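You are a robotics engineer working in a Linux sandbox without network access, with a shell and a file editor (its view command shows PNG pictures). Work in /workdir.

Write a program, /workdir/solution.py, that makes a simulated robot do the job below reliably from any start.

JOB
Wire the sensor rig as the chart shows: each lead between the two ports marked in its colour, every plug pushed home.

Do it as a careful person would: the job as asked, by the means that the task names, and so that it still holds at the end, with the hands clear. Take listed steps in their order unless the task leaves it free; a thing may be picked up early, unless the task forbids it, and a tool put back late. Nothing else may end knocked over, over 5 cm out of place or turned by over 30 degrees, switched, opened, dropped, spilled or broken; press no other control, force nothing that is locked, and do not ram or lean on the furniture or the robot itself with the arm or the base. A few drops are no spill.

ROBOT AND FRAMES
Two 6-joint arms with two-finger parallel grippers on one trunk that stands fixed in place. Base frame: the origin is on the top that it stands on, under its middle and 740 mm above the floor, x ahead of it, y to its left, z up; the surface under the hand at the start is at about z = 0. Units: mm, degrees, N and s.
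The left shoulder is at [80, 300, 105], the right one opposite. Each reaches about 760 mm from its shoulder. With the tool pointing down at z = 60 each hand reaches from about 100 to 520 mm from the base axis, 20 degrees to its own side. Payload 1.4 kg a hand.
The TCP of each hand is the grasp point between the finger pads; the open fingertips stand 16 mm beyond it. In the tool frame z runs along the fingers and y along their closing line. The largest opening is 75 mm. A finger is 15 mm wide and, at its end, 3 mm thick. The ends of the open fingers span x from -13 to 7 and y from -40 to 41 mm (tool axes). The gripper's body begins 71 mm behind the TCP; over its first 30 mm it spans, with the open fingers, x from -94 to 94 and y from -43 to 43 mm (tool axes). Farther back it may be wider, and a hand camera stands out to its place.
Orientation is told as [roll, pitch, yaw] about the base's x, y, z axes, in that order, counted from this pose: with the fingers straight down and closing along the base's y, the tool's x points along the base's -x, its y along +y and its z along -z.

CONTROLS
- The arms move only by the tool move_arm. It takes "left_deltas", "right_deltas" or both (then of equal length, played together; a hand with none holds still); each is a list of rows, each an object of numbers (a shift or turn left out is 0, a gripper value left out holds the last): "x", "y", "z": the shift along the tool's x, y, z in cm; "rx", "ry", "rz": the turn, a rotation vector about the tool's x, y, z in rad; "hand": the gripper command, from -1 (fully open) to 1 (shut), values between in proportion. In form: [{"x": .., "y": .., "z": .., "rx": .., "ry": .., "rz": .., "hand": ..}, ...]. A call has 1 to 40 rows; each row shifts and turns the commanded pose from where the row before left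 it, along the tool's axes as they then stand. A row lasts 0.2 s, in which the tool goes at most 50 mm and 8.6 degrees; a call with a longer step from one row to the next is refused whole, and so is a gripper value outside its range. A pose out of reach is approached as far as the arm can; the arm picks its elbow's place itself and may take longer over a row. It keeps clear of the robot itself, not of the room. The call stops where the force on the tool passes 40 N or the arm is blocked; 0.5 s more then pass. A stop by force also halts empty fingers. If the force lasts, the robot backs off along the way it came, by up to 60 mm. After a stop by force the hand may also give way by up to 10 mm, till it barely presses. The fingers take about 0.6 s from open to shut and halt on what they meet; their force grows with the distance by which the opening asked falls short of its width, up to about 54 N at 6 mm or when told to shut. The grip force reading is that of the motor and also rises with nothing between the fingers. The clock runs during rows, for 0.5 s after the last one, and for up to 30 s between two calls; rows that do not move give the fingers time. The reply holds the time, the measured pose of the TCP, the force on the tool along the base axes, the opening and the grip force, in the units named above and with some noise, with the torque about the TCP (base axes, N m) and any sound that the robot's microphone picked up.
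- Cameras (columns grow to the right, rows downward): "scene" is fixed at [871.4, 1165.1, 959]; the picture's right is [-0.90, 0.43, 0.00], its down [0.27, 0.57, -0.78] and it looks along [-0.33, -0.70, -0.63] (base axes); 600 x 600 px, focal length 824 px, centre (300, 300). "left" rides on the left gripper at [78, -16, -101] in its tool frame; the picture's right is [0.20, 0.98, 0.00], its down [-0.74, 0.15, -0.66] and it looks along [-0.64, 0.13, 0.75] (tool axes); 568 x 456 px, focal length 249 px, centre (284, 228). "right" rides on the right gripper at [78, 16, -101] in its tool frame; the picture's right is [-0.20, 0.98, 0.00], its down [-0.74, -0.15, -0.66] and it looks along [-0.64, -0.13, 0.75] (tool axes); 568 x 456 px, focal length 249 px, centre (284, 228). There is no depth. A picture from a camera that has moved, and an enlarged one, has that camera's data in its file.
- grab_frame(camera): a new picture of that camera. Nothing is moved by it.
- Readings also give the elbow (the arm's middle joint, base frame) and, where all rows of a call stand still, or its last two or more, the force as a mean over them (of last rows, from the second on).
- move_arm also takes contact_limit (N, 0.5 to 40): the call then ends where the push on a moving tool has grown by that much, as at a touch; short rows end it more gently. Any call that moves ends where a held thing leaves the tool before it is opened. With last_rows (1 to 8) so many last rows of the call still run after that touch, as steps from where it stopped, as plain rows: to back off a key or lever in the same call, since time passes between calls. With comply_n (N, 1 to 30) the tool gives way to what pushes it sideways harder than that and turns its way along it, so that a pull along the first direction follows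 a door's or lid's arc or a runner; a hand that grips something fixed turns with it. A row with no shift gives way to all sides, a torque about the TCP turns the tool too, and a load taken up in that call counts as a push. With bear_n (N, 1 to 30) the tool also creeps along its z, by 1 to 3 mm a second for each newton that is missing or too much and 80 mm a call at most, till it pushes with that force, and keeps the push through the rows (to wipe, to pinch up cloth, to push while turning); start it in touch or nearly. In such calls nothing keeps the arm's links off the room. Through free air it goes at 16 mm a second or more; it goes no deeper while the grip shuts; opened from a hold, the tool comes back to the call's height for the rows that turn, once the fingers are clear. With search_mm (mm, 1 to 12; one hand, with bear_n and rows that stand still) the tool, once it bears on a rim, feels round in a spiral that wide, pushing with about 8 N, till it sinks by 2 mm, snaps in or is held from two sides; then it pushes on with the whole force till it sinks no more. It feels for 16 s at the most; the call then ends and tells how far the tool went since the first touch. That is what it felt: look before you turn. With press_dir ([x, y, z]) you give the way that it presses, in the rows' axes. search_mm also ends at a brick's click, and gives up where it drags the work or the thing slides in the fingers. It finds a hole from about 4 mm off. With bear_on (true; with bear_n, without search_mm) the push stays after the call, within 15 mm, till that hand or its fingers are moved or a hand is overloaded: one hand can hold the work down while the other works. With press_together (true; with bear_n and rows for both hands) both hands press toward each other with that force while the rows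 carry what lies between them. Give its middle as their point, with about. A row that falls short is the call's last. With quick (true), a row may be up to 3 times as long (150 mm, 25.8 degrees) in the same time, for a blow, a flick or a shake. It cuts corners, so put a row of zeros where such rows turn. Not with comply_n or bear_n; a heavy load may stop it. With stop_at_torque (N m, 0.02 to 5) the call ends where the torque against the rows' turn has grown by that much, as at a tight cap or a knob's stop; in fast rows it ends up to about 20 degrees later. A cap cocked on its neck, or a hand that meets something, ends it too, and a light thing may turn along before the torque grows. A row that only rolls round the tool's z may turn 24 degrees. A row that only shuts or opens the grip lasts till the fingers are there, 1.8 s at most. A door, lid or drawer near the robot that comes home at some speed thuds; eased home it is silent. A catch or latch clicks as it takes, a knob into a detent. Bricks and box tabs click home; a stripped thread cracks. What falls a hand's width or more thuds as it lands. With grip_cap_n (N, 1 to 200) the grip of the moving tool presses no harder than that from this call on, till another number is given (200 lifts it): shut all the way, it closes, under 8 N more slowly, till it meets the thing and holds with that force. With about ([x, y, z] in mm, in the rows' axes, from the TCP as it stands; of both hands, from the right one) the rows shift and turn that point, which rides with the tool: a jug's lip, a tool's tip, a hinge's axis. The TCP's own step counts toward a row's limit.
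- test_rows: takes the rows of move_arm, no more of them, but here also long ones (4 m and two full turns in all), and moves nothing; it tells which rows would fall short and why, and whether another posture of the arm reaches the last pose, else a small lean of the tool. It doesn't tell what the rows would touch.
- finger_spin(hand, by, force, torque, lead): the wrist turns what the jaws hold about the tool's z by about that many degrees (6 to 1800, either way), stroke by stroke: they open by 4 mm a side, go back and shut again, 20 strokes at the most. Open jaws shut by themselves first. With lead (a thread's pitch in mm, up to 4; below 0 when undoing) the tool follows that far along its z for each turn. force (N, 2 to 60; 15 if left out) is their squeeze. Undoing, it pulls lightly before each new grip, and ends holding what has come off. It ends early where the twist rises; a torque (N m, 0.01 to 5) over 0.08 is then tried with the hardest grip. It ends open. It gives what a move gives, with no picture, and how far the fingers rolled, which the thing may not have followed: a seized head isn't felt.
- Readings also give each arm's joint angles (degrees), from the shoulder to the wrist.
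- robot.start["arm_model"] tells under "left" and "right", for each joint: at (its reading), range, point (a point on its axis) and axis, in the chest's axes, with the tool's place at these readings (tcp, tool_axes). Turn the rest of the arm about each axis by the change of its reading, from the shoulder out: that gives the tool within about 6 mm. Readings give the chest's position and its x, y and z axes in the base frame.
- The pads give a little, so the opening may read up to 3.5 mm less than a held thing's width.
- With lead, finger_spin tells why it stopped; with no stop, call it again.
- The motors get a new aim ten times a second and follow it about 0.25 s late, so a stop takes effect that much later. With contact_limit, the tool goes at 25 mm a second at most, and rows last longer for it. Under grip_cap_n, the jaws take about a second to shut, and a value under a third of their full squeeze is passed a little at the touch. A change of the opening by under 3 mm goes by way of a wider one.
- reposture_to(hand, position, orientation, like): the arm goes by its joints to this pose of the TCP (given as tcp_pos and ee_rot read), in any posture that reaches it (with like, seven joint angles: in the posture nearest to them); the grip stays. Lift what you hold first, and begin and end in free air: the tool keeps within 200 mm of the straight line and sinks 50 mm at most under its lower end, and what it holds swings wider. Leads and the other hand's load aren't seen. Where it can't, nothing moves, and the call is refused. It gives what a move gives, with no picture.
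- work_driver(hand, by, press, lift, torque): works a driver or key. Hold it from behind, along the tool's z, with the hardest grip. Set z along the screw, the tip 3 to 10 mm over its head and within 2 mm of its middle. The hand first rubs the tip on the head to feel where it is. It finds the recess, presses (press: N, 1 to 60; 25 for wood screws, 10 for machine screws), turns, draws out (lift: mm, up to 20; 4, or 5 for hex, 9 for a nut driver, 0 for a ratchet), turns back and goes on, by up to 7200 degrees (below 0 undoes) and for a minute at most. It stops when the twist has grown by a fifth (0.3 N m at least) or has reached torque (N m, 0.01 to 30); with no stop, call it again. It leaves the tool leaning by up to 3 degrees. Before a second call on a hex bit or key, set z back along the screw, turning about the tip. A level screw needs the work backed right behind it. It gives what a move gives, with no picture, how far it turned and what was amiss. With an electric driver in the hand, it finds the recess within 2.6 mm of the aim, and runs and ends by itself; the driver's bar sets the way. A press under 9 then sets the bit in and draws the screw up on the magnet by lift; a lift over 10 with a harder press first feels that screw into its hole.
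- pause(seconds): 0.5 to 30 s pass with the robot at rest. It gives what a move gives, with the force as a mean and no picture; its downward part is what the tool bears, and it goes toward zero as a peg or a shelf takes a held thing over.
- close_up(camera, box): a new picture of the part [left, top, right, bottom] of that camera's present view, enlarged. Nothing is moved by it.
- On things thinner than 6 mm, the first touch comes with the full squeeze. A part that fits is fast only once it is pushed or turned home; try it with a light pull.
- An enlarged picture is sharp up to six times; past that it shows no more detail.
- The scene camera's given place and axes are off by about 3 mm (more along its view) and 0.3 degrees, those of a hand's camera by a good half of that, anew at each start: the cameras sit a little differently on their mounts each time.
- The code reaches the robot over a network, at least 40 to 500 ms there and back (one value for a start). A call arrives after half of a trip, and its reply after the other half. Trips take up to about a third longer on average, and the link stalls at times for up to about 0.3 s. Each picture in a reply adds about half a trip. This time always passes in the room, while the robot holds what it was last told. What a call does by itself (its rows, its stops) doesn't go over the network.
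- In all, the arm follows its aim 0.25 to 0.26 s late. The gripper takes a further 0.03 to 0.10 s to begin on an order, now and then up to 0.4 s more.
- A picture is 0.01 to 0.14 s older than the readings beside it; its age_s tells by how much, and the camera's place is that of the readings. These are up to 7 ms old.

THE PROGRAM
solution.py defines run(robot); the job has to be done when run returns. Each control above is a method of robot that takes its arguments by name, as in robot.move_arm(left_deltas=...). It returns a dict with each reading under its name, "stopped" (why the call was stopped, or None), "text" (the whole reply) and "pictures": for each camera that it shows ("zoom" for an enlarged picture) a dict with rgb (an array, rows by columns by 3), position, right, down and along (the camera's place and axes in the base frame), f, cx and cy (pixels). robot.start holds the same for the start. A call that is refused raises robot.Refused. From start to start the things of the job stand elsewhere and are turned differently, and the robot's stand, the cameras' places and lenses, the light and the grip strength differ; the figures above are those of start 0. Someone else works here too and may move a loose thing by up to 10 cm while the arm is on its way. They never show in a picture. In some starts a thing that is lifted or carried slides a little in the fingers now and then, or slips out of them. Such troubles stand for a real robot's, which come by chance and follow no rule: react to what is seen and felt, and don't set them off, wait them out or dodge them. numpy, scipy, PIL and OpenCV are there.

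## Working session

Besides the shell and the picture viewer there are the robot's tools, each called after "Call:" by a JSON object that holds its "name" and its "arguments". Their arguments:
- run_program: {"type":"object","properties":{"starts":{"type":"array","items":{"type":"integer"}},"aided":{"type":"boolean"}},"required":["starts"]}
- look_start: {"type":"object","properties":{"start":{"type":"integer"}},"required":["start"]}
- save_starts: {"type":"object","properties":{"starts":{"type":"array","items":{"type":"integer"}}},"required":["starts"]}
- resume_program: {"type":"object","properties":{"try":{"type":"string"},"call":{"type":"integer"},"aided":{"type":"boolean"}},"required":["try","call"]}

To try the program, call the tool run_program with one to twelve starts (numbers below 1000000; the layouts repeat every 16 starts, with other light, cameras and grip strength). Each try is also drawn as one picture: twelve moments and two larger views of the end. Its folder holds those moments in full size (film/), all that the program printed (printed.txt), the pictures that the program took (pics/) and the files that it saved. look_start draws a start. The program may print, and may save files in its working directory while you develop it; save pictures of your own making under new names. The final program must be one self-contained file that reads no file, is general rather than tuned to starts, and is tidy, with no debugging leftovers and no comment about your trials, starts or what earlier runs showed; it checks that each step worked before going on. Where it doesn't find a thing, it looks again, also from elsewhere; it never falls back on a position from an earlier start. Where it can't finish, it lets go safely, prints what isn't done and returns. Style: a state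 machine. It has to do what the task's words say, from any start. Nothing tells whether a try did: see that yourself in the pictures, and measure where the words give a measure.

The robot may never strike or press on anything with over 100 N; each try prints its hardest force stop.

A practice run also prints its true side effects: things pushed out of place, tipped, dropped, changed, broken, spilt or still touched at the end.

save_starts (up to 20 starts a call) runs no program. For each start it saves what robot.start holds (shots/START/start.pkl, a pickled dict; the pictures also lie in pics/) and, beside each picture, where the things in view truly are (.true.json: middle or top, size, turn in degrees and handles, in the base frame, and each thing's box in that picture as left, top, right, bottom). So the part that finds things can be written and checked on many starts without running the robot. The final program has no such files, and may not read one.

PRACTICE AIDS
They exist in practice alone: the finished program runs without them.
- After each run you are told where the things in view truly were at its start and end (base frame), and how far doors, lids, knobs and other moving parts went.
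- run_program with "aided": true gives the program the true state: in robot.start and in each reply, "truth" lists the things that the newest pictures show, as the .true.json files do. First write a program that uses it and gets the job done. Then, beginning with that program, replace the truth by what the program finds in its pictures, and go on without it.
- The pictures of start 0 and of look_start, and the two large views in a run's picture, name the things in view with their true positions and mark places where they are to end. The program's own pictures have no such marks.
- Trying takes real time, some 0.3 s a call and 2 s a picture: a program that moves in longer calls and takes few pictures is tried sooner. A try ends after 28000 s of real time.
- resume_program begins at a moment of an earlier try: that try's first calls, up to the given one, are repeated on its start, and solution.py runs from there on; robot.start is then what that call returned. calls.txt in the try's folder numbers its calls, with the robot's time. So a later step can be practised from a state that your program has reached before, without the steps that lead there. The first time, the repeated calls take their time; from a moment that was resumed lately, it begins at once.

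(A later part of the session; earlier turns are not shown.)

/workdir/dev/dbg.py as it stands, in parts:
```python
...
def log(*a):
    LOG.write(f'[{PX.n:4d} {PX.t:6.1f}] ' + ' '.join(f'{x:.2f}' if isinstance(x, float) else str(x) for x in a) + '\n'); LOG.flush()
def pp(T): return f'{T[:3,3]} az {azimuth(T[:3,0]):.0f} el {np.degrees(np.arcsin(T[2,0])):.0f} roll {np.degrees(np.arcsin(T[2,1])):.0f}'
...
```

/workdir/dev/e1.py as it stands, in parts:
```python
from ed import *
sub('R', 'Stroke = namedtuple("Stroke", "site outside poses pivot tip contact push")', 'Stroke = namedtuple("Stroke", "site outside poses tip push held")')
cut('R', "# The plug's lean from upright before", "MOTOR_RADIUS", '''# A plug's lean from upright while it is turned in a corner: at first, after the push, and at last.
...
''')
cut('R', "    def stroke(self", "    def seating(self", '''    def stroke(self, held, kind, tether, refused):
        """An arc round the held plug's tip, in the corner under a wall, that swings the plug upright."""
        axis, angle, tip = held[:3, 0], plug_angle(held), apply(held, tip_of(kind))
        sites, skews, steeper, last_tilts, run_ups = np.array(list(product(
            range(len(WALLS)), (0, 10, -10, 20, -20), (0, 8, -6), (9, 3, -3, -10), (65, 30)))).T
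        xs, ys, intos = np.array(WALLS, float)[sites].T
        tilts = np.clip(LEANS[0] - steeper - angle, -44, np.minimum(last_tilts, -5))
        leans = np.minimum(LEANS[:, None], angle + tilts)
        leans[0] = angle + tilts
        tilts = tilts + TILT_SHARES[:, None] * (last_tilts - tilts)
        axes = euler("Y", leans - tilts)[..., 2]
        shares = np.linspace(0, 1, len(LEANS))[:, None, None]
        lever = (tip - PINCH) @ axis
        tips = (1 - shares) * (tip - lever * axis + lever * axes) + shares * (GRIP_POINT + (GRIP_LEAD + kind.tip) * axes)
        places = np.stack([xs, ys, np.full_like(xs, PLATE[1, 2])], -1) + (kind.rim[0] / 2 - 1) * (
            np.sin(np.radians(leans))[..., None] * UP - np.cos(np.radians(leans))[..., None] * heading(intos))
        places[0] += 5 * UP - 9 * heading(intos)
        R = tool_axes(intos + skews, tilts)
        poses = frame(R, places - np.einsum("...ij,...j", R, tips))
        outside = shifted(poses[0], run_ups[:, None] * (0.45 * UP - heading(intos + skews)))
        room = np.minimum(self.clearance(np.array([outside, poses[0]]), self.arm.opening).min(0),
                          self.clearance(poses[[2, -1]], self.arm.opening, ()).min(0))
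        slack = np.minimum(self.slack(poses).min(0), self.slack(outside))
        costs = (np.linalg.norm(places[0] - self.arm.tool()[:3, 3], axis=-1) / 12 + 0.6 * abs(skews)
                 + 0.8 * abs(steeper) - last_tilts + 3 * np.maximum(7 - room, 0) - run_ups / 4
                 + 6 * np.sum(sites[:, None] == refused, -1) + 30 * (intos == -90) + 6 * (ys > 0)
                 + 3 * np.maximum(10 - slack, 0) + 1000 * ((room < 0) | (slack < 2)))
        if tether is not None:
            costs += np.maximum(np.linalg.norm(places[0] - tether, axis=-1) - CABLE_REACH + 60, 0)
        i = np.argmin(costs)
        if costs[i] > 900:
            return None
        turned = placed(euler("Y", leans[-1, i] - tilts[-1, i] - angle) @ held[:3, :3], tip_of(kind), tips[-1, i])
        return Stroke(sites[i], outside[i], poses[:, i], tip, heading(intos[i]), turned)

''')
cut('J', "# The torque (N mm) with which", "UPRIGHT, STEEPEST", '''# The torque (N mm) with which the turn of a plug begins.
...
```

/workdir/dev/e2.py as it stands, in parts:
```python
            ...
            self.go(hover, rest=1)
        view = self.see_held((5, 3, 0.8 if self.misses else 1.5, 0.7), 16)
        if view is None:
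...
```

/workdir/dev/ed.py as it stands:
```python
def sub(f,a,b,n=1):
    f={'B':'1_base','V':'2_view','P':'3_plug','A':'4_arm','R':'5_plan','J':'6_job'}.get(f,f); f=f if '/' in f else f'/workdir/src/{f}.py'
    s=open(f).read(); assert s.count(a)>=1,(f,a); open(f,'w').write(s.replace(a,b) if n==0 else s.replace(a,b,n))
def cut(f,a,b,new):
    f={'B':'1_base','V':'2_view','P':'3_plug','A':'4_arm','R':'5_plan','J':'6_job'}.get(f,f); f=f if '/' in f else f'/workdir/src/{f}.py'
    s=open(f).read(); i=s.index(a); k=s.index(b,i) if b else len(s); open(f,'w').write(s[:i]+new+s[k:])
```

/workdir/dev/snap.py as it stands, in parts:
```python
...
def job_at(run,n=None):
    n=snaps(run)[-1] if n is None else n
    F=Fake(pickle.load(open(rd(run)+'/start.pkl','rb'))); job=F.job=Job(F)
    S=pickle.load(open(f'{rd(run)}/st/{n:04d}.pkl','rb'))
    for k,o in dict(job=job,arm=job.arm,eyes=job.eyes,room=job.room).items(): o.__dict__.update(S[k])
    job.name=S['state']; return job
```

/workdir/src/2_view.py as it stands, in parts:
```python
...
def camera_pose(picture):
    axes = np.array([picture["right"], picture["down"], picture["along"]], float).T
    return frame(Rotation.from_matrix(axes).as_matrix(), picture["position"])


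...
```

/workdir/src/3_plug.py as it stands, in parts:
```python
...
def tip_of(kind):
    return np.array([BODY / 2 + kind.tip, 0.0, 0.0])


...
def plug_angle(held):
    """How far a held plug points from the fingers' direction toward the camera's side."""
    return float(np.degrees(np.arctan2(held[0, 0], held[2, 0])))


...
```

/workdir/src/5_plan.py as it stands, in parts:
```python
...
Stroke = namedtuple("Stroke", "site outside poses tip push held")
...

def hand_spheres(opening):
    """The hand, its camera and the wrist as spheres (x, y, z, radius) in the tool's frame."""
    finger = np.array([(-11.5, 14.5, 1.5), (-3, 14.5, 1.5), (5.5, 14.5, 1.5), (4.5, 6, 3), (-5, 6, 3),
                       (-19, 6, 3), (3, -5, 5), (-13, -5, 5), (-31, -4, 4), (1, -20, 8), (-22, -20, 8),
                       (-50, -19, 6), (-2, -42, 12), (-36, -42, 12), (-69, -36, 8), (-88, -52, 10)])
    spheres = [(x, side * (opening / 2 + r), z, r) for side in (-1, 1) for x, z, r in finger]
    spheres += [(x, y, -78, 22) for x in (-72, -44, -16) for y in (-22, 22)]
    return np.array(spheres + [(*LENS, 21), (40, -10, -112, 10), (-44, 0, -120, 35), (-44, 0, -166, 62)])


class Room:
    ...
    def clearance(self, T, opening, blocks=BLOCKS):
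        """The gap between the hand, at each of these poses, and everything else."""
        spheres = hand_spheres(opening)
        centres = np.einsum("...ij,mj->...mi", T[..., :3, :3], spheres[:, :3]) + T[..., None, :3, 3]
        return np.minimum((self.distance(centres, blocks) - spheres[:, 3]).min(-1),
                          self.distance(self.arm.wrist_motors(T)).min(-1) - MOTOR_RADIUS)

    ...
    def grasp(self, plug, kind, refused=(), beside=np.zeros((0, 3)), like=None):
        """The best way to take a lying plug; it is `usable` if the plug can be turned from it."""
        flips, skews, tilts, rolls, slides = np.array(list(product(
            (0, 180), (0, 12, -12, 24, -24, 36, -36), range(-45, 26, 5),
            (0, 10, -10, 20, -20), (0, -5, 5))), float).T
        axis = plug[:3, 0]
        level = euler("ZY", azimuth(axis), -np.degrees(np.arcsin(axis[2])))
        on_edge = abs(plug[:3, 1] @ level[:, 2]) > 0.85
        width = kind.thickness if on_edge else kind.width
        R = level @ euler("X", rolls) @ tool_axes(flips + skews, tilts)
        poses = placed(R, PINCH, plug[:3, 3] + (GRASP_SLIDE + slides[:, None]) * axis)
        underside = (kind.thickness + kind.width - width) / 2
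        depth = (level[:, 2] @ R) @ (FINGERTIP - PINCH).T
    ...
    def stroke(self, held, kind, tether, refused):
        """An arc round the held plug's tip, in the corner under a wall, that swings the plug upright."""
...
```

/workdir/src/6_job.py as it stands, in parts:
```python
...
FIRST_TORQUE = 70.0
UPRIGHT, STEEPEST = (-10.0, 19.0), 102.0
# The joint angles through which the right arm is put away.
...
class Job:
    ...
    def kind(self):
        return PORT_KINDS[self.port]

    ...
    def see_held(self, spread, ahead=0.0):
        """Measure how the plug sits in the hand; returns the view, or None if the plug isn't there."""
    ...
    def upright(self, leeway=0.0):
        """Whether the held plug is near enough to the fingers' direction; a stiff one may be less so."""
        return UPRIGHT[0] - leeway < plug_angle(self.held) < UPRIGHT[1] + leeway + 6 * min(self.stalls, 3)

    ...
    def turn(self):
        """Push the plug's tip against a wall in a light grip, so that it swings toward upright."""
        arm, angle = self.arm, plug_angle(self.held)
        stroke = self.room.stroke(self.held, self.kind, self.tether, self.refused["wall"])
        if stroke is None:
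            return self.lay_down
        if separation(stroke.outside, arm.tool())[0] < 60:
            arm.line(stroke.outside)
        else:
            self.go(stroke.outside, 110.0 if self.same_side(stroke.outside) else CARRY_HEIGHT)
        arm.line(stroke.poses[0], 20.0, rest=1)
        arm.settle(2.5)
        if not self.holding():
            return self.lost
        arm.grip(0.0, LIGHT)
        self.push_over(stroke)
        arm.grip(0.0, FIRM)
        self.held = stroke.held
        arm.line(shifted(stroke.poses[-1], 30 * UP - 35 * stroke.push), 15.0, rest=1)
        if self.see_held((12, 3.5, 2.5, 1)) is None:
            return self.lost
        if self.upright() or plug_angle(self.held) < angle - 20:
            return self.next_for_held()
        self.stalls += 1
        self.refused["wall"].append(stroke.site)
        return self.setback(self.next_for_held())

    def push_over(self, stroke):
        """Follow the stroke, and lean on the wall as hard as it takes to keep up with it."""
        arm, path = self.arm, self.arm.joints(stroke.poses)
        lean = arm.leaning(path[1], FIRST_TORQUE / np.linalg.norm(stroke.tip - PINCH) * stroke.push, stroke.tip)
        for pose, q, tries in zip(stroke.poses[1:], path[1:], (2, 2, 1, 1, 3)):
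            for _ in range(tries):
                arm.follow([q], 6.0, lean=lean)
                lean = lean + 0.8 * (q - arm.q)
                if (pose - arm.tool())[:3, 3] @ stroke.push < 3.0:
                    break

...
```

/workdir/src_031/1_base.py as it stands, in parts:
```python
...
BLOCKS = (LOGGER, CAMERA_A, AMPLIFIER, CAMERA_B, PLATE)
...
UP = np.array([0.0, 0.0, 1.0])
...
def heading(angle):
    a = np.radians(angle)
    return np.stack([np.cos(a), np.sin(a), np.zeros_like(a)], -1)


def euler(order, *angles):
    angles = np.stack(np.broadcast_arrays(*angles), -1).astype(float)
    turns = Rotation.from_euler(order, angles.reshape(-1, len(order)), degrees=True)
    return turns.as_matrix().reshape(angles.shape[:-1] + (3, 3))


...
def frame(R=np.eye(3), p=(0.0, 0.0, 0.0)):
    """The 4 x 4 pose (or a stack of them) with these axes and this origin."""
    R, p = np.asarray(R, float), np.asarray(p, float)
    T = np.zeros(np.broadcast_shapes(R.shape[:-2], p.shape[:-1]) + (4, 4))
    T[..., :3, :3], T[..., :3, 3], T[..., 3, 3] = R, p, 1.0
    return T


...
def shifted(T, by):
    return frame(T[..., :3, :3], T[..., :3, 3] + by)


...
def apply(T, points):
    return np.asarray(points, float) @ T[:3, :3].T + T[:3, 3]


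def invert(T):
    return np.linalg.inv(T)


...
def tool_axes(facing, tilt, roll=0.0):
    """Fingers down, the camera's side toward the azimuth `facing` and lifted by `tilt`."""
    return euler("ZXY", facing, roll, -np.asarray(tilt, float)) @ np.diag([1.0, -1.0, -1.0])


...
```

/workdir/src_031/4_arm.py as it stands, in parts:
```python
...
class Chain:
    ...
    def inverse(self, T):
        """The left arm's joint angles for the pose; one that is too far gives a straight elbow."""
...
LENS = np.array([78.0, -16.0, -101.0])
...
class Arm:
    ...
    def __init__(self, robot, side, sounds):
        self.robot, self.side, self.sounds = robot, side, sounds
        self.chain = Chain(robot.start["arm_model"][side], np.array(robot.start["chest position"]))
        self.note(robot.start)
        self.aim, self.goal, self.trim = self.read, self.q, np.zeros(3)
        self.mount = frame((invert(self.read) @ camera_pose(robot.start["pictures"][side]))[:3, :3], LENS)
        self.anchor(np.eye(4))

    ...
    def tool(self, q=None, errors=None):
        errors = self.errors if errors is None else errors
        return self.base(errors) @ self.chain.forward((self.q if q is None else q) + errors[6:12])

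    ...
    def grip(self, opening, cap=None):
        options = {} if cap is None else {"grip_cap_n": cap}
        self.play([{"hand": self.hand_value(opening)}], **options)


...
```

```bash
cd /workdir; cat dev/dbg.py; cat dev/ed.py; cat mk.sh; cat dev/sm.sh dev/lg.sh; ls dev runs
```

```text
# ======================= development wrapper (never part of the final file)
import pickle, os, time, traceback, json
np.set_printoptions(precision=1, suppress=True, linewidth=200)
CFG = json.load(open('/workdir/dev/cfg.json'))
START = os.path.basename(os.getcwd()).split('start')[-1]
CFG.update(CFG.get('by', {}).get(START, {}))
class Proxy:
    def __init__(s, robot, n=0):
        s._r, s.n, s.t, s.truth, s.Refused = robot, n, 0, None, robot.Refused
        s.start = robot.start
    def __getattr__(s, name):
        def f(**kw):
            s.n += 1
            r = getattr(s._r, name)(**kw); s.t = r.get('time_s', s.t)
            if r.get('truth'): s.truth = r['truth']
            if r.get('heard'): log('  heard', r['heard'])
            if r.get('stopped'): log('  STOPPED', r['stopped'].split('; the commanded')[0].replace('stopped in ', '').replace(' (left hand)', ''))
            for k in r:
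                if 'out of reach' in k: log('  SHORT', k, r[k])
            return r
        return f
LOG = open('log.txt', 'w'); PX = None; JOB = None; NV = [0]; MOVES = []
def log(*a):
    LOG.write(f'[{PX.n:4d} {PX.t:6.1f}] ' + ' '.join(f'{x:.2f}' if isinstance(x, float) else str(x) for x in a) + '\n'); LOG.flush()
def pp(T): return f'{T[:3,3]} az {azimuth(T[:3,0]):.0f} el {np.degrees(np.arcsin(T[2,0])):.0f} roll {np.degrees(np.arcsin(T[2,1])):.0f}'
def truth_near(T):
    if not PX.truth: return ''
    c = apply(T, [(JOB.kind.tip - 10) / 2, 0, 0]); B = JOB.arm.base()
    things = PX.truth['things'] if isinstance(PX.truth, dict) else PX.truth
    ts = [t for t in things if t['name'] == JOB.colour + ' plug' and 'centre' in t]
    if not ts: return 'T none'
    t = min(ts, key=lambda t: np.linalg.norm(apply(B, t['centre']) - c))
    return f"T dz {c[2] - t['centre'][2]:.1f} dxy {(c - apply(B, t['centre']))[:2].round()} tilt {np.degrees(np.arccos(-T[2, 0])):.1f}/{t.get('tilt')}"
def wrapf(owner, name, after):
    f = owner[name] if isinstance(owner, dict) else getattr(owner, name)
    def g(*a, **k):
        t = time.process_time(); r = f(*a, **k); after(r, time.process_time() - t, *a, **k); return r
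    if isinstance(owner, dict): owner[name] = g
    else: setattr(owner, name, g)
def save_view(v, dt, eyes, cam, *a):
    v.n = PX.n; os.makedirs('v', exist_ok=True); A = eyes.arm
    pickle.dump(dict(png=cv2.imencode('.png', v.rgb, [cv2.IMWRITE_PNG_COMPRESSION, 1])[1], pose=v.pose, focal=v.focal, centre=v.centre, cam=cam, tool=A.tool(), q=A.q, opening=A.opening,
                     colour=JOB.colour, port=JOB.port, held=JOB.held, standing=dict(JOB.room.standing), chart=JOB.room.chart, base=A.base(), truth=PX.truth), open(f'v/{PX.n:04d}.pkl', 'wb'))
wrapf(Eyes, 'look', save_view); wrapf(Eyes, 'look_at', save_view)
G = globals()
wrapf(G, 'fit_loose_plug', lambda r, dt, v, m, k, near: log(f'  loose v{v.n} q {r.quality:.2f}', pp(r.pose), f'({dt:.1f}s)', truth_near(r.pose)))
wrapf(G, 'fit_held_plug', lambda r, dt, v, m, k, *a: log(f'  held v{v.n} q {r.quality:.2f} phi {plug_angle(a[1]):.0f}>{plug_angle(r.pose):.1f} c', r.pose[:3, 3], 'tip', apply(r.pose, tip_of(k)), 'o', JOB.arm.opening, f'({dt:.1f}s)', truth_near(JOB.arm.tool() @ r.pose)))
wrapf(G, 'thick_spots', lambda r, dt, v, m, k: log(f'  spots v{v.n}', [p[:2].round().astype(int).tolist() for p in r][:8]))
wrapf(G, 'find_ports', lambda r, dt, v, reach: log(f'  ports {len(r)} reach {reach} miss', np.round(max([np.linalg.norm(v.on_level(u, TOP) - PORTS[p]) for p, u in r.items()] or [0]), 1), f'({dt:.1f}s)'))
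wrapf(G, 'read_chart', lambda r, dt, v, g: log('  chart', r, pp(g)))
wrapf(G, 'port_sightings', lambda r, dt, v, p, reach: JOB.held is not None and log('  port', [(np.round(a - PORTS[p], 1)[:2].tolist(), round(b, 2)) for a, b in r]))
wrapf(Arm, 'learn', lambda r, dt, a, v, px: log('  learn', a.errors.round(2).tolist(), f'({dt:.1f}s)'))
wrapf(Room, 'grasp', lambda r, dt, *a: log('  grasp', r and (pp(r.pose), r.opening, round(r.cost), r.usable).__repr__(), f'({dt:.1f}s)'))
wrapf(Room, 'stroke', lambda r, dt, *a: log('  stroke', r and (WALLS[r.site], round(np.degrees(np.arcsin(r.poses[-1][2, 0]))), round(np.linalg.norm(r.tip - PINCH)), pp(r.poses[0])).__repr__(), f'({dt:.1f}s)'))
wrapf(Room, 'lay_down', lambda r, dt, *a: log('  laydown', None if r is None else pp(r), f'({dt:.1f}s)'))
def after_follow(r, dt, A, path, step=ROW_STEP, rest=0, lean=0.0, opening=None):
    T, W = A.tool(), A.tool(path[-1]); MOVES.append((PX.n, np.array(path), A.trim.copy(), np.array(lean), A.q.copy(), r, rest))
    extra = '' if JOB.held is None else f"tip {apply(T @ JOB.held, tip_of(JOB.kind))}"
    log('    move', pp(W), 'err', T[:3, 3] - W[:3, 3], f'{separation(T, W)[1]:.1f}deg', 'LEAN' if np.any(lean) else '', 'o', A.opening, extra)
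wrapf(Arm, 'follow', after_follow)
for nm in ('seek', 'press'): wrapf(Arm, nm, lambda r, dt, A, *a, nm=nm: log('    ' + nm, a, r, 'tip', apply(A.tool() @ JOB.held, tip_of(JOB.kind)) - PORTS[JOB.port]))
wrapf(Arm, 'grip', lambda r, dt, A, o, cap=None: log('    grip', o, cap, '->', A.opening))
def snapshot(job, name):
    d = lambda o, skip: {k: v for k, v in o.__dict__.items() if k not in skip}
    os.makedirs('st', exist_ok=True)
    pickle.dump(dict(state=name, job=d(job, ('robot', 'arm', 'eyes', 'room', 'sounds')), arm=d(job.arm, ('robot', 'sounds', 'chain')), eyes=d(job.eyes, ('robot', 'arm', 'first')), room=d(job.room, ('arm',))), open(f'st/{PX.n:04d}.pkl', 'wb'))
def run(robot):
    global PX, JOB
    cv2.setNumThreads(1)
    PX = Proxy(robot); res = None
    if 'arm_model' not in robot.start or CFG.get('resume'):
        res = CFG['resume']; PX.start = pickle.load(open(f'/workdir/{res[0]}/start.pkl', 'rb')); PX.n = res[1]
    pickle.dump(dict(PX.start), open('start.pkl', 'wb'))
    JOB = job = Job(PX); state = job.prepare
    if res:
        k = max(int(f[:4]) for f in os.listdir(f'/workdir/{res[0]}/st') if int(f[:4]) <= res[1])
        S = pickle.load(open(f'/workdir/{res[0]}/st/{k:04d}.pkl', 'rb'))
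        for key, o in dict(job=job, arm=job.arm, eyes=job.eyes, room=job.room).items(): o.__dict__.update(S[key])
        if k != res[1]: job.arm.note(robot.start); job.arm.aim, job.arm.goal = job.arm.read, job.arm.q
        state = getattr(job, CFG.get('state') or S['state'])
    if CFG.get('order'): ORDER[:] = CFG['order']
    G.update(CFG.get('set', {}))
    log(os.getcwd())
    if CFG.get('exp'):
        try: exec(open('/workdir/dev/' + CFG['exp']).read(), dict(G, job=job, arm=job.arm, robot=PX, PX=PX))
        except Exception: print(traceback.format_exc()[-900:])
        return
    t0 = time.time(); seq = []; n0 = len(job.room.standing); tt = None
    try:
        while state is not None:
            name = state.__name__; snapshot(job, name); tt = PX.t if tt is None or tt == 0 else tt
            log('STATE', name, job.colour, job.port); seq.append(name if name != 'choose' else '|')
            if name == 'choose' and CFG.get('survey') and job.room.standing and len(job.room.standing) % CFG['survey'] == 0:
                try:
                    for sl in (-60, 0, 60):
                        job.arm.grip(75.) if sl == -60 else None
                        if job.visit((0, -10, 70), distance=380, slew=sl, tilt=-25, lowest=215): log('  survey', sl, PX.n + 1, pp(job.arm.tool())); job.eyes.look('left')
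                except Blocked: log('survey blocked')
            if name == 'finish' and CFG.get('final_views', True):
                try:
                    for tgt, sl in (((0, -10, 50), -45), ((0, -10, 50), 10), ((0, -10, 50), 60)):
                        if job.visit(tgt, distance=330, slew=sl, tilt=-25, lowest=215):
                            log('  final', sl, PX.n + 1, pp(job.arm.tool())); job.eyes.look('left')
                            for c in ((-85, 0, 50), (85, 0, 50)): job.eyes.look_at('left', np.array(c, float), 90)
                except Blocked: log('final blocked')
            if name == 'choose' and CFG.get('film', True) and job.room.standing:
                v = job.eyes.look_at('scene', np.array([0, -30., 0]), 300); cv2.imwrite(f'film_{PX.n:04d}.jpg', v.rgb[..., ::-1])
            if name == CFG.get('stop') or len(job.room.standing) - n0 >= CFG.get('plugs', 99) and name == 'choose' and job.open_ports() or PX.t - tt > CFG.get('time', 1e9): break
            state = job.step(state)
    except Exception:
        log(traceback.format_exc()); print(traceback.format_exc()[-700:])
    pickle.dump(MOVES, open('moves.pkl', 'wb'))
    print(f'plugs {len(job.room.standing)} setbacks {job.setbacks} sim {PX.t:.0f}s real {time.time() - t0:.0f}s cpu {time.process_time():.0f}s')
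def sub(f,a,b,n=1):
    f={'B':'1_base','V':'2_view','P':'3_plug','A':'4_arm','R':'5_plan','J':'6_job'}.get(f,f); f=f if '/' in f else f'/workdir/src/{f}.py'
    s=open(f).read(); assert s.count(a)>=1,(f,a); open(f,'w').write(s.replace(a,b) if n==0 else s.replace(a,b,n))
def cut(f,a,b,new):
    f={'B':'1_base','V':'2_view','P':'3_plug','A':'4_arm','R':'5_plan','J':'6_job'}.get(f,f); f=f if '/' in f else f'/workdir/src/{f}.py'
    s=open(f).read(); i=s.index(a); k=s.index(b,i) if b else len(s); open(f,'w').write(s[:i]+new+s[k:])
#!/bin/bash
# mk.sh '<json cfg>'  : development build ;  mk.sh final : the final file
cd /workdir
if [ "$1" = final ]; then cat src/[0-9]*.py > solution.py; else echo "${1:-{\}}" > dev/cfg.json; cat src/[0-9]*.py dev/dbg.py > solution.py; fi
python3 -m py_compile solution.py && echo built
#!/bin/bash
# compact story of a run: sm.sh 30_1 [from to]
/workdir/dev/lg.sh $1 ${2:-20} ${3:-99999} 'learn|  over|ports|spots|  grasp|grip|move|chart|survey|STOPPED row|  port ' | python3 -c "
import sys,re
out=[]
for l in sys.stdin:
    m=re.match(r'\[(\d+) ([\d.]+)\] (.*)',l.strip())
    if not m: out.append(l.strip()); continue
    n,t,r=m.groups()
    if r.startswith('STATE'):
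        s=r.split()
        if s[1]=='choose': out.append('\n')
        elif s[1] in('search',): out.append(f'\n@{n} {t[:-2]}s SEARCH {s[2]} {s[3]}')
        elif s[1] not in ('turn','push','release'): out.append(f'@{n}{s[1].upper()}')
    elif r.startswith('loose'):
        m=re.match(r'loose v(\d+) q (\S+) \[(\S+) (\S+) (\S+)\] az (\S+) el (\S+) roll (\S+)',r); g=m.groups(); out.append(f'L{g[0]}:{g[1][1:]}({float(g[2]):.0f},{float(g[3]):.0f},{float(g[4]):.0f};{g[5]}' + (f' e{g[6]}' if abs(int(g[6]))>6 else '') + (f' r{g[7]}' if abs(int(g[7]))>8 else '')+')')
    elif r.startswith('held'):
        m=re.match(r'held v(\d+) q (\S+) phi (\S+)>(\S+) c \[(\S+) (\S+) (\S+)\].*?(?:tilt (\S+))?$',r); g=m.groups(); out.append(f'H{g[0]}:'+(f'q{g[1]} ' if float(g[1])<0.8 else '')+f'{g[2]}>{float(g[3]):.0f}c{float(g[4]):.0f},{float(g[6]):.0f}'+(f'[{g[7]}]' if g[7] and '-t' in sys.argv else ''))
    elif r.startswith('stroke'):
        m=re.match(r'stroke \(\((\S+), (\S+), \S+\), (\S+), .* az (\S+) el (\S+)',r); out.append('W(%s,%s;%s,%s)'%(m[1],m[2],m[4],m[5]) if m else 'W-none')
    elif r.startswith('laydown'):
        m=re.match(r'laydown \[(\S+) (\S+) \S+ az (\S+)',r); out.append(f'->({float(m[1]):.0f},{float(m[2]):.0f};{m[3]})' if m else '->none')
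    elif r.startswith('heard'): out.append('*'+r[6:]+'*')
    elif r.startswith(('seek','press')): out.append(r.split()[0]+re.search(r'tip (.*)',r)[1])
    else: out.append('!'+r[:110]+'!')
print(re.sub(r'\n\s*\n','\n',' '.join(out)))
" $4
#!/bin/bash
# lg.sh run_start from to [pattern to drop]
r=$(printf "/workdir/runs/%03d_start%s" ${1%_*} ${1#*_})
awk -v a=${2:-0} -v b=${3:-99999} '{n=substr($0,2,4)+0} n>=a && n<=b' $r/log.txt | grep -vE "${4:-^XXX}" | sed -E 's/ +/ /g; s/\[ /[/g; s/ \]/]/g' | cut -c1-170
dev:
T0.png
an.py
cfg.json
dbg.py
e.py
e1.py
e2.py
e3.py
e4.py
e5.py
e6.py
e7.py
ed.py
gen_cal.py
hb.pkl
hb.py
hb_a.pkl
hd.py
hv.py
hz.py
kin.py
lg.sh
lib.py
lib2.py
logs.py
pf.py
probe.py
pushes.py
rig0.pkl
rigs.pkl
sm.sh
snap.py
stats.py
t1.py
t_a.py
t_base.py
t_cal.py
t_cal2.py
t_chart.py
t_d.py
t_f.py
t_h.py
t_k.py
t_m.py
t_o.py
t_p.py
t_plug.py
t_q.py
t_q2.py
t_r.py
t_reach.py
t_rig.py
t_s.py
vw.py
x1.py
x2.py
x3.py

runs:
002_start10
003_start0
004_start0
005_start0
005_start16
006_start0
007_start0
008_start0
009_start0
010_start0
011_start0
012_start0
013_start0
014_start0
015_start0
016_start0
017_start0
018_start0
018_start1
018_start10
018_start12
018_start2
018_start3
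018_start4
018_start5
018_start6
018_start7
018_start8
018_start9
019_start0
019_start1
019_start3
019_start5
020_start0
020_start1
020_start2
020_start3
020_start4
020_start5
020_start7
020_start8
021_start5
022_start5
023_start5
024_start5
025_start0
025_start1
025_start2
025_start5
026_start0
026_start1
026_start2
026_start5
027_start1
028_start1
029_start0
029_start1
029_start2
029_start5
030_start1
030_start2
030_start3
030_start4
030_start5
030_start6
031_start0
031_start1
031_start10
031_start11
031_start2
031_start3
031_start4
031_start5
031_start6
031_start7
031_start8
031_start9
032_start0
033_start0
033_start1
033_start10
033_start11
033_start2
033_start3
033_start4
033_start5
033_start6
033_start7
033_start8
033_start9
034_start8
035_start8
036_start8
```

View /workdir/start0/pics/000_scene.png

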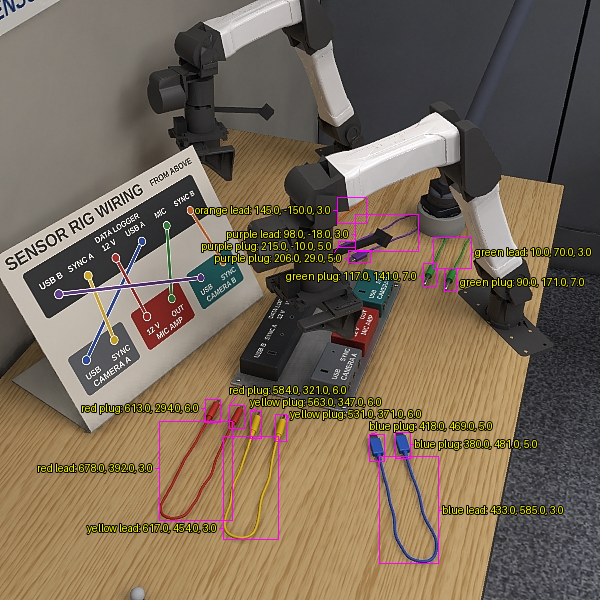

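```bash
cd /workdir; ls runs/031_start1 | head -30; ls runs/031_start1/film; dev/sm.sh 33_1 | cut -c1-1500; cat dev/snap.py dev/hz.py
```

```text
calls.txt
film
film.png
film_0090.jpg
film_0365.jpg
film_0402.jpg
film_0552.jpg
film_0676.jpg
film_0713.jpg
log.txt
moves.pkl
pics
printed.txt
solution.py
st
start.pkl
v
00_0s.png
01_57s.png
02_96s.png
03_160s.png
04_252s.png
05_350s.png
06_545s.png
07_713s.png
08_881s.png
09_1090s.png
10_1284s.png
11_1514s.png

@22 46s SEARCH red 2 L24:.93(-237,71,6;5) L25:.97(-240,111,6;5) @25PICK L27:.86(-238,110,4;6) @31LAY_DOWN ->(-216,-63;-33) @35PICK L37:.77(-224,-57,6;-32) H42:95>90c4,8 W(-153,-78;0,-34) H56:16>18c2,10 @56LINE_UP H58:17>17c2,10 @58TOUCH *snap* seek[1.3 2.5 -9.4] 
@65 110s SEARCH red 8 L67:.95(-196,61,14;150 e-23) @67PICK L69:.67(-199,60,11;145 e-18) @73LAY_DOWN ->(-250,-48;50) @77PICK L79:.87(-260,-58,6;-155) L81:.95(-259,-57,6;-155) H86:80>79c1,12 W(-153,-78;0,-23) H100:16>38c-6,18 W(-153,-78;0,-5) H111:16>38c-4,15 W(-153,-66;0,-5) H122:16>38c-4,15 W(-153,-78;0,-5) H134:16>37c-4,15 W(-153,-66;0,-5) H145:16>38c-5,15 W(153,-66;180,-5) H156:10>36c-4,14 @156LINE_UP H158:36>42c-4,14 @158TOUCH seek[6. 8.6 -6.8] press[8.1 7.7 -3.8] @167LINE_UP @167LAY_DOWN ->(-2,-218;-68) @171PICK L173:.97(-7,-218,6;-41) H178:86>86c6,10 W(153,-78;180,-30) H192:10>11c0,13 @192LINE_UP H194:11>11c0,13 @194TOUCH *snap* seek[-3.3 0.6 -8.2] 
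@204 329s SEARCH blue 3 L206:.96(-252,-167,5;6) L207:.96(-256,-127,5;6) @207PICK L209:.95(-258,-127,6;5) H214:95>99c2,14 W(-153,-78;-10,-37) H228:16>32c-7,20 W(-153,-78;0,-5) H239:16>32c-7,20 W(-153,-66;0,-5) H250:16>32c-7,20 W(-153,-78;0,-5) H262:16>32c-7,20 @262LINE_UP H264:32>32c-7,20 @264TOUCH *snap* seek[-1.8 1.1 -9.4] 
@273 424s SEARCH blue 3 L275:.93(-227,-174,10;-91 e-12) @275PICK L277:.95(-230,-175,5;-88) H282:85>85c-0,13 W(-153,-78;20,-23) H296:10>35c-8,15 W(-153,-78;0,-5) H307:16>34c-8,15 W(-153,-66;0,-5) H318:16>34c-8,16 W(-153,-78;0,-5) H329:16>34c-8,16 @329LINE_UP H331:34>34c-7,15 @331TOUCH *snap* seek[2.1 2.9 -8.3] 

"""load a snapshot into a Job on a kinematic stand-in for the robot"""
from vw import *
import time
class Fake:
    class Refused(Exception): pass
    def __init__(s,start): s.start=start; s.job=None; s.n=0
    def move_arm(s,left_deltas=None,**k):
        A=s.job.arm; s.n+=1
        for r in left_deltas:
            assert np.linalg.norm([r.get(a,0) for a in 'xyz'])<=5 and np.linalg.norm([r.get(a,0) for a in ('rx','ry','rz')])<=0.1501
        T=A.aim
        return dict(stopped=None,left_tcp_pos=T[:3,3],left_ee_rot=Rotation.from_matrix(T[:3,:3]@TOOL_DOWN).as_euler('xyz',degrees=True),left_opening=A.opening,left_contact_force=[0,0,0],text='')
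def pp(T): return f'{T[:3,3].round()} az {azimuth(T[:3,0]):.0f} el {np.degrees(np.arcsin(T[2,0])):.0f} roll {np.degrees(np.arcsin(T[2,1])):.0f}'
def snaps(run): return sorted(int(os.path.basename(f)[:4]) for f in glob.glob(rd(run)+'/st/*.pkl'))
def job_at(run,n=None):
    n=snaps(run)[-1] if n is None else n
    F=Fake(pickle.load(open(rd(run)+'/start.pkl','rb'))); job=F.job=Job(F)
    S=pickle.load(open(f'{rd(run)}/st/{n:04d}.pkl','rb'))
    for k,o in dict(job=job,arm=job.arm,eyes=job.eyes,room=job.room).items(): o.__dict__.update(S[k])
    job.name=S['state']; return job
from vw import *
ims=[];labels=[]
for a in sys.argv[3:]:
    run,ns=a.split(':')
    for n in map(int,ns.split(',')):
        v=load(run,n); d=v.d; kind=PORT_KINDS[d['port']]
        exp=frame(euler('YX',22-90,90*(abs(d['held'][1,1])<0.7)),(-2,0,14))
        f=fit_held_plug(v,paint_map(v.rgb,d['colour'],10),kind,d['tool'],exp,np.array((18,6,5,1)))
        T=d['tool']@f.pose; c=v.project(apply(T,[(kind.tip-10)/2+2,0,0])); s=v.scale(T[:3,3]); k=700/(64*s)
        M=np.array([[k,0,120-k*c[0]],[0,k,350-k*c[1]]]); im=cv2.warpAffine(v.rgb,M,(240,700),flags=cv2.INTER_CUBIC)
        im=np.clip(255*(im/255.)**0.55,0,255).astype(np.uint8); w=View(im,v.pose,v.focal*k,v.centre*k+M[:,2]); im2=im.copy(); draw(im2,w,T,kind,(0,255,255))
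        ims.append(np.hstack([im,im2])); labels.append(f'{run}:{n} {plug_angle(f.pose):.0f} {f.pose[:3,3].round()}')
sheet(ims,int(sys.argv[1]),labels=labels,h=int(sys.argv[2]))
```

```bash
cd /workdir; rm -rf src_033; cp -r src src_033; cd dev; cat > e.py <<'EOF'
from ed import *
sub('A','self.mount = frame((invert(self.read) @ camera_pose(robot.start["pictures"][side]))[:3, :3], LENS)',
        'self.mount = invert(self.read) @ camera_pose(robot.start["pictures"][side])')
cut('R','Stroke = namedtuple','def hand_spheres','''Stroke = namedtuple("Stroke", "site outside poses tip push")

CABLE_REACH = 310.0
GRASP_TILT, GRASP_SLIDE = 5.0, -12.0
# A plug's lean from upright while it is turned in a corner and the tool keeps its tilt.
LEANS = np.array([56.0, 43.0, 30.0, 30.0, 30.0, 30.0])
# The share that is made by then of the tool's own turn, and of the plug's way into the grip.
TILT_SHARES = np.array([0.0, 0.0, 0.0, 0.35, 0.7, 1.0])
SINK_SHARES = np.array([0.0, 0.1, 0.2, 0.45, 0.75, 1.0])
# A plug turns in the grip about this point of its own; it is to end at this angle and depth.
PIVOT, LAST_ANGLE, LAST_DEPTH = np.array([-12.0, 0.0, 0.0]), 6.0, 12.0
MOTOR_RADIUS = 58.0
# Corners that a plug can be turned in, as (x, y, z, azimuth into the wall): under the blocks'
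# tall walls, and under the plate's low edge, which the fingers can pass over.
WALLS = [(-153, -78, 8, 0), (153, -78, 8, 180), (-153, -66, 8, 0), (153, -66, 8, 180),
         (-149, 72, 8, 0), (149, 72, 8, 180), (-108, -33, 8, -90), (0, -33, 8, -90), (108, -33, 8, -90),
         (-175, -74, 0, 0), (175, -74, 0, 180), (-175, -10, 0, 0), (175, -10, 0, 180)]


''')
cut('R','    def stroke(self','    def seating','''    def stroke(self, held, kind, tether, refused):
        """An arc round the held plug's tip, in the corner under a wall, that swings the plug upright."""
        angle, pivot = plug_angle(held), apply(held, PIVOT)
        low = angle < 52
        sites, skews, steeper, last_tilts, run_ups = np.array(list(product(
            [i for i, wall in enumerate(WALLS) if low == (wall[2] == 0)],
            (0, 10, -10, 20, -20), (0, 8, -6), (9, 3, -3, -10), (65, 30)))).T
        corners, intos = np.array(WALLS, float)[sites, :3], np.array(WALLS, float)[sites, 3]
        tilts = np.clip(LEANS[0] - steeper - angle, -44, np.minimum(last_tilts, -5))
        leans = np.minimum(LEANS[:, None], angle + tilts)
        leans[0] = angle + tilts
        leans += TILT_SHARES[:, None] * (LAST_ANGLE + last_tilts - leans[-1])
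        tilts = tilts + TILT_SHARES[:, None] * (last_tilts - tilts)
        sinks = SINK_SHARES * max(pivot[2] - PIVOT[0] - LAST_DEPTH, 1.5)
        tips = pivot + (tip_of(kind)[0] - PIVOT[0] - sinks[:, None, None]) * euler("Y", leans - tilts)[..., 2]
        places = corners + (kind.rim[0] / 2 - 1) * (
            abs(np.sin(np.radians(leans)))[..., None] * UP - np.cos(np.radians(leans))[..., None] * heading(intos))
        places[0] += (1.5 if low else 5.0) * UP - 9 * heading(intos)
        R = tool_axes(intos + skews, tilts)
        poses = frame(R, places - np.einsum("...ij,...j", R, tips))
        outside = shifted(poses[0], run_ups[:, None] * (0.45 * UP - heading(intos + skews)))
        room = np.minimum(self.clearance(np.array([outside, poses[0]]), self.arm.opening).min(0),
                          self.clearance(poses[[2, -1]], self.arm.opening, BLOCKS[:-1] * low).min(0))
        slack = np.minimum(self.slack(poses).min(0), self.slack(outside))
        costs = (np.linalg.norm(places[0] - self.arm.tool()[:3, 3], axis=-1) / 12 + 0.6 * abs(skews)
                 + 0.8 * abs(steeper) - last_tilts + 3 * np.maximum(7 - room, 0) + (0.05 if low else -0.25) * run_ups
                 + 6 * np.sum(sites[:, None] == refused, -1) + 30 * (intos == -90) + 6 * (corners[:, 1] > 0)
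                 + 3 * np.maximum(12 - slack, 0) + 1000 * ((room < 0) | (slack < 2)))
        if tether is not None:
            costs += np.maximum(np.linalg.norm(places[0] - tether, axis=-1) - CABLE_REACH + 60, 0)
        i = np.argmin(costs)
        if costs[i] > 900:
            return None
        return Stroke(sites[i], outside[i], poses[:, i], apply(held, tip_of(kind)), heading(intos[i]))

''')
sub('R','corners, intos = np.array(WALLS, float)[sites, :3]','nooks, intos = np.array(WALLS, float)[sites, :3]')
sub('R','places = corners + (','places = nooks + (')
sub('R','6 * (corners[:, 1] > 0)','6 * (nooks[:, 1] > 0)')
sub('R','(0, 10, -10, 20, -20), (0, -5, 5))), float).T','(0, 10, -10, 20, -20), (0, -3, 5, 10))), float).T')
sub('J','UPRIGHT, STEEPEST = (-10.0, 19.0), 102.0','''UPRIGHT, STEEPEST = (-12.0, 26.0), 104.0
# How a plug is expected to sit in the grip after a turn: its angle, its middle, and their spread.
TURNED_ANGLE, TURNED_MIDDLE, TURNED_SPREAD = 20.0, (-1.0, 0.0, 14.0), (18, 6, 5, 1)''')
sub('J','UPRIGHT[1] + leeway + 6 * min(self.stalls, 3)','UPRIGHT[1] + leeway + 8 * min(self.stalls, 2)')
sub('J','''        self.held = stroke.held
''','''        self.held = frame(euler("Y", TURNED_ANGLE - angle) @ self.held[:3, :3], TURNED_MIDDLE)
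''')
sub('J','self.see_held((12, 3.5, 2.5, 1)) is None','self.see_held(TURNED_SPREAD) is None')
sub('J','(2, 2, 1, 1, 3)','(3, 3, 2, 2, 3)')
sub('J','self.see_held((5, 3, 0.8 if self.misses else 1.5, 0.7), 16)','self.see_held((5, 3, 0.8 if self.misses else 2.5, 0.7), 16)')
sub('/workdir/dev/dbg.py',"(WALLS[r.site], round","((*WALLS[r.site][:2], WALLS[r.site][3]), round")
sub('/workdir/dev/dbg.py',"    v.n = PX.n; os.makedirs('v', exist_ok=True); A = eyes.arm\n","    v.n = PX.n; os.makedirs('v', exist_ok=True); A = eyes.arm\n    if cam != 'scene' and JOB.held is not None: log('    drift', A.tool()[:3, 3] - A.tool(A.chain.inverse(A.read))[:3, 3])\n")
EOF
python3 e.py; sed -i "s/'learn|  over/'drift|learn|  over/" sm.sh; cat > t_a.py <<'EOF'
from snap import *
for run,n in (('33_1',42),('33_1',100),('33_1',214),('33_1',228)):
    j=job_at(run,n); print(j.name, plug_angle(j.held), j.held[:3,3])
    t=time.time(); s=j.room.stroke(j.held,j.kind,j.tether,[]); print(time.time()-t, WALLS[s.site])
    for T in s.poses: print('  ',pp(T))
EOF
python3 t_a.py
```

```text
turn 89.96188521274742 [3.91 0.04 8.51]
0.5350015163421631 (-153, -78, 8, 0)
   [-183.  -78.   38.] az 0 el -34 roll 0
   [-168.  -78.   39.] az 0 el -34 roll 0
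   [-162.  -78.   42.] az 0 el -34 roll 0
   [-158.  -78.   45.] az 0 el -21 roll 0
   [-154.  -78.   46.] az 0 el -8 roll 0
   [-152.  -78.   45.] az 0 el 3 roll 0
turn 37.81139908292205 [-6.32  0.49 18.45]
0.26143431663513184 (-175, -74, 0, 0)
   [-192.  -74.   42.] az 0 el -5 roll 0
   [-182.  -74.   40.] az 0 el -5 roll 0
   [-181.  -74.   40.] az 0 el -5 roll 0
   [-176.  -74.   40.] az 0 el -2 roll 0
   [-172.  -74.   39.] az 0 el 1 roll 0
   [-169.  -74.   38.] az 0 el 3 roll 0
turn 98.96021779140784 [ 2.26 -0.05 13.67]
0.4674222469329834 (-153, -78, 8, 0)
   [-178.  -75.   39.] az -10 el -37 roll 0
   [-161.  -77.   41.] az -10 el -37 roll 0
   [-154.  -78.   44.] az -10 el -37 roll 0
   [-151.  -79.   46.] az -10 el -23 roll 0
   [-150.  -79.   46.] az -10 el -9 roll 0
   [-150.  -79.   45.] az -10 el 3 roll 0
turn 31.991929318274895 [-6.96  0.46 19.82]
0.21308255195617676 (-175, -74, 0, 0)
   [-188.  -74.   43.] az 0 el -5 roll 0
   [-179.  -74.   41.] az 0 el -5 roll 0
   [-178.  -74.   40.] az 0 el -5 roll 0
   [-175.  -74.   40.] az 0 el -2 roll 0
   [-171.  -74.   38.] az 0 el 1 roll 0
   [-169.  -74.   37.] az 0 el 3 roll 0
```

```bash
cd /workdir; ./mk.sh '{"plugs":4,"time":430,"film":false,"order":["red","blue","yellow","green","orange","purple"],"by":{"4":{"order":["yellow","blue","red","green","orange","purple"]},"5":{"order":["green","purple","orange","red","blue","yellow"]},"6":{"order":["orange","purple","green","red","blue","yellow"]},"7":{"order":["green","orange","purple","red","blue","yellow"]}}}'
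```

```text
built
```

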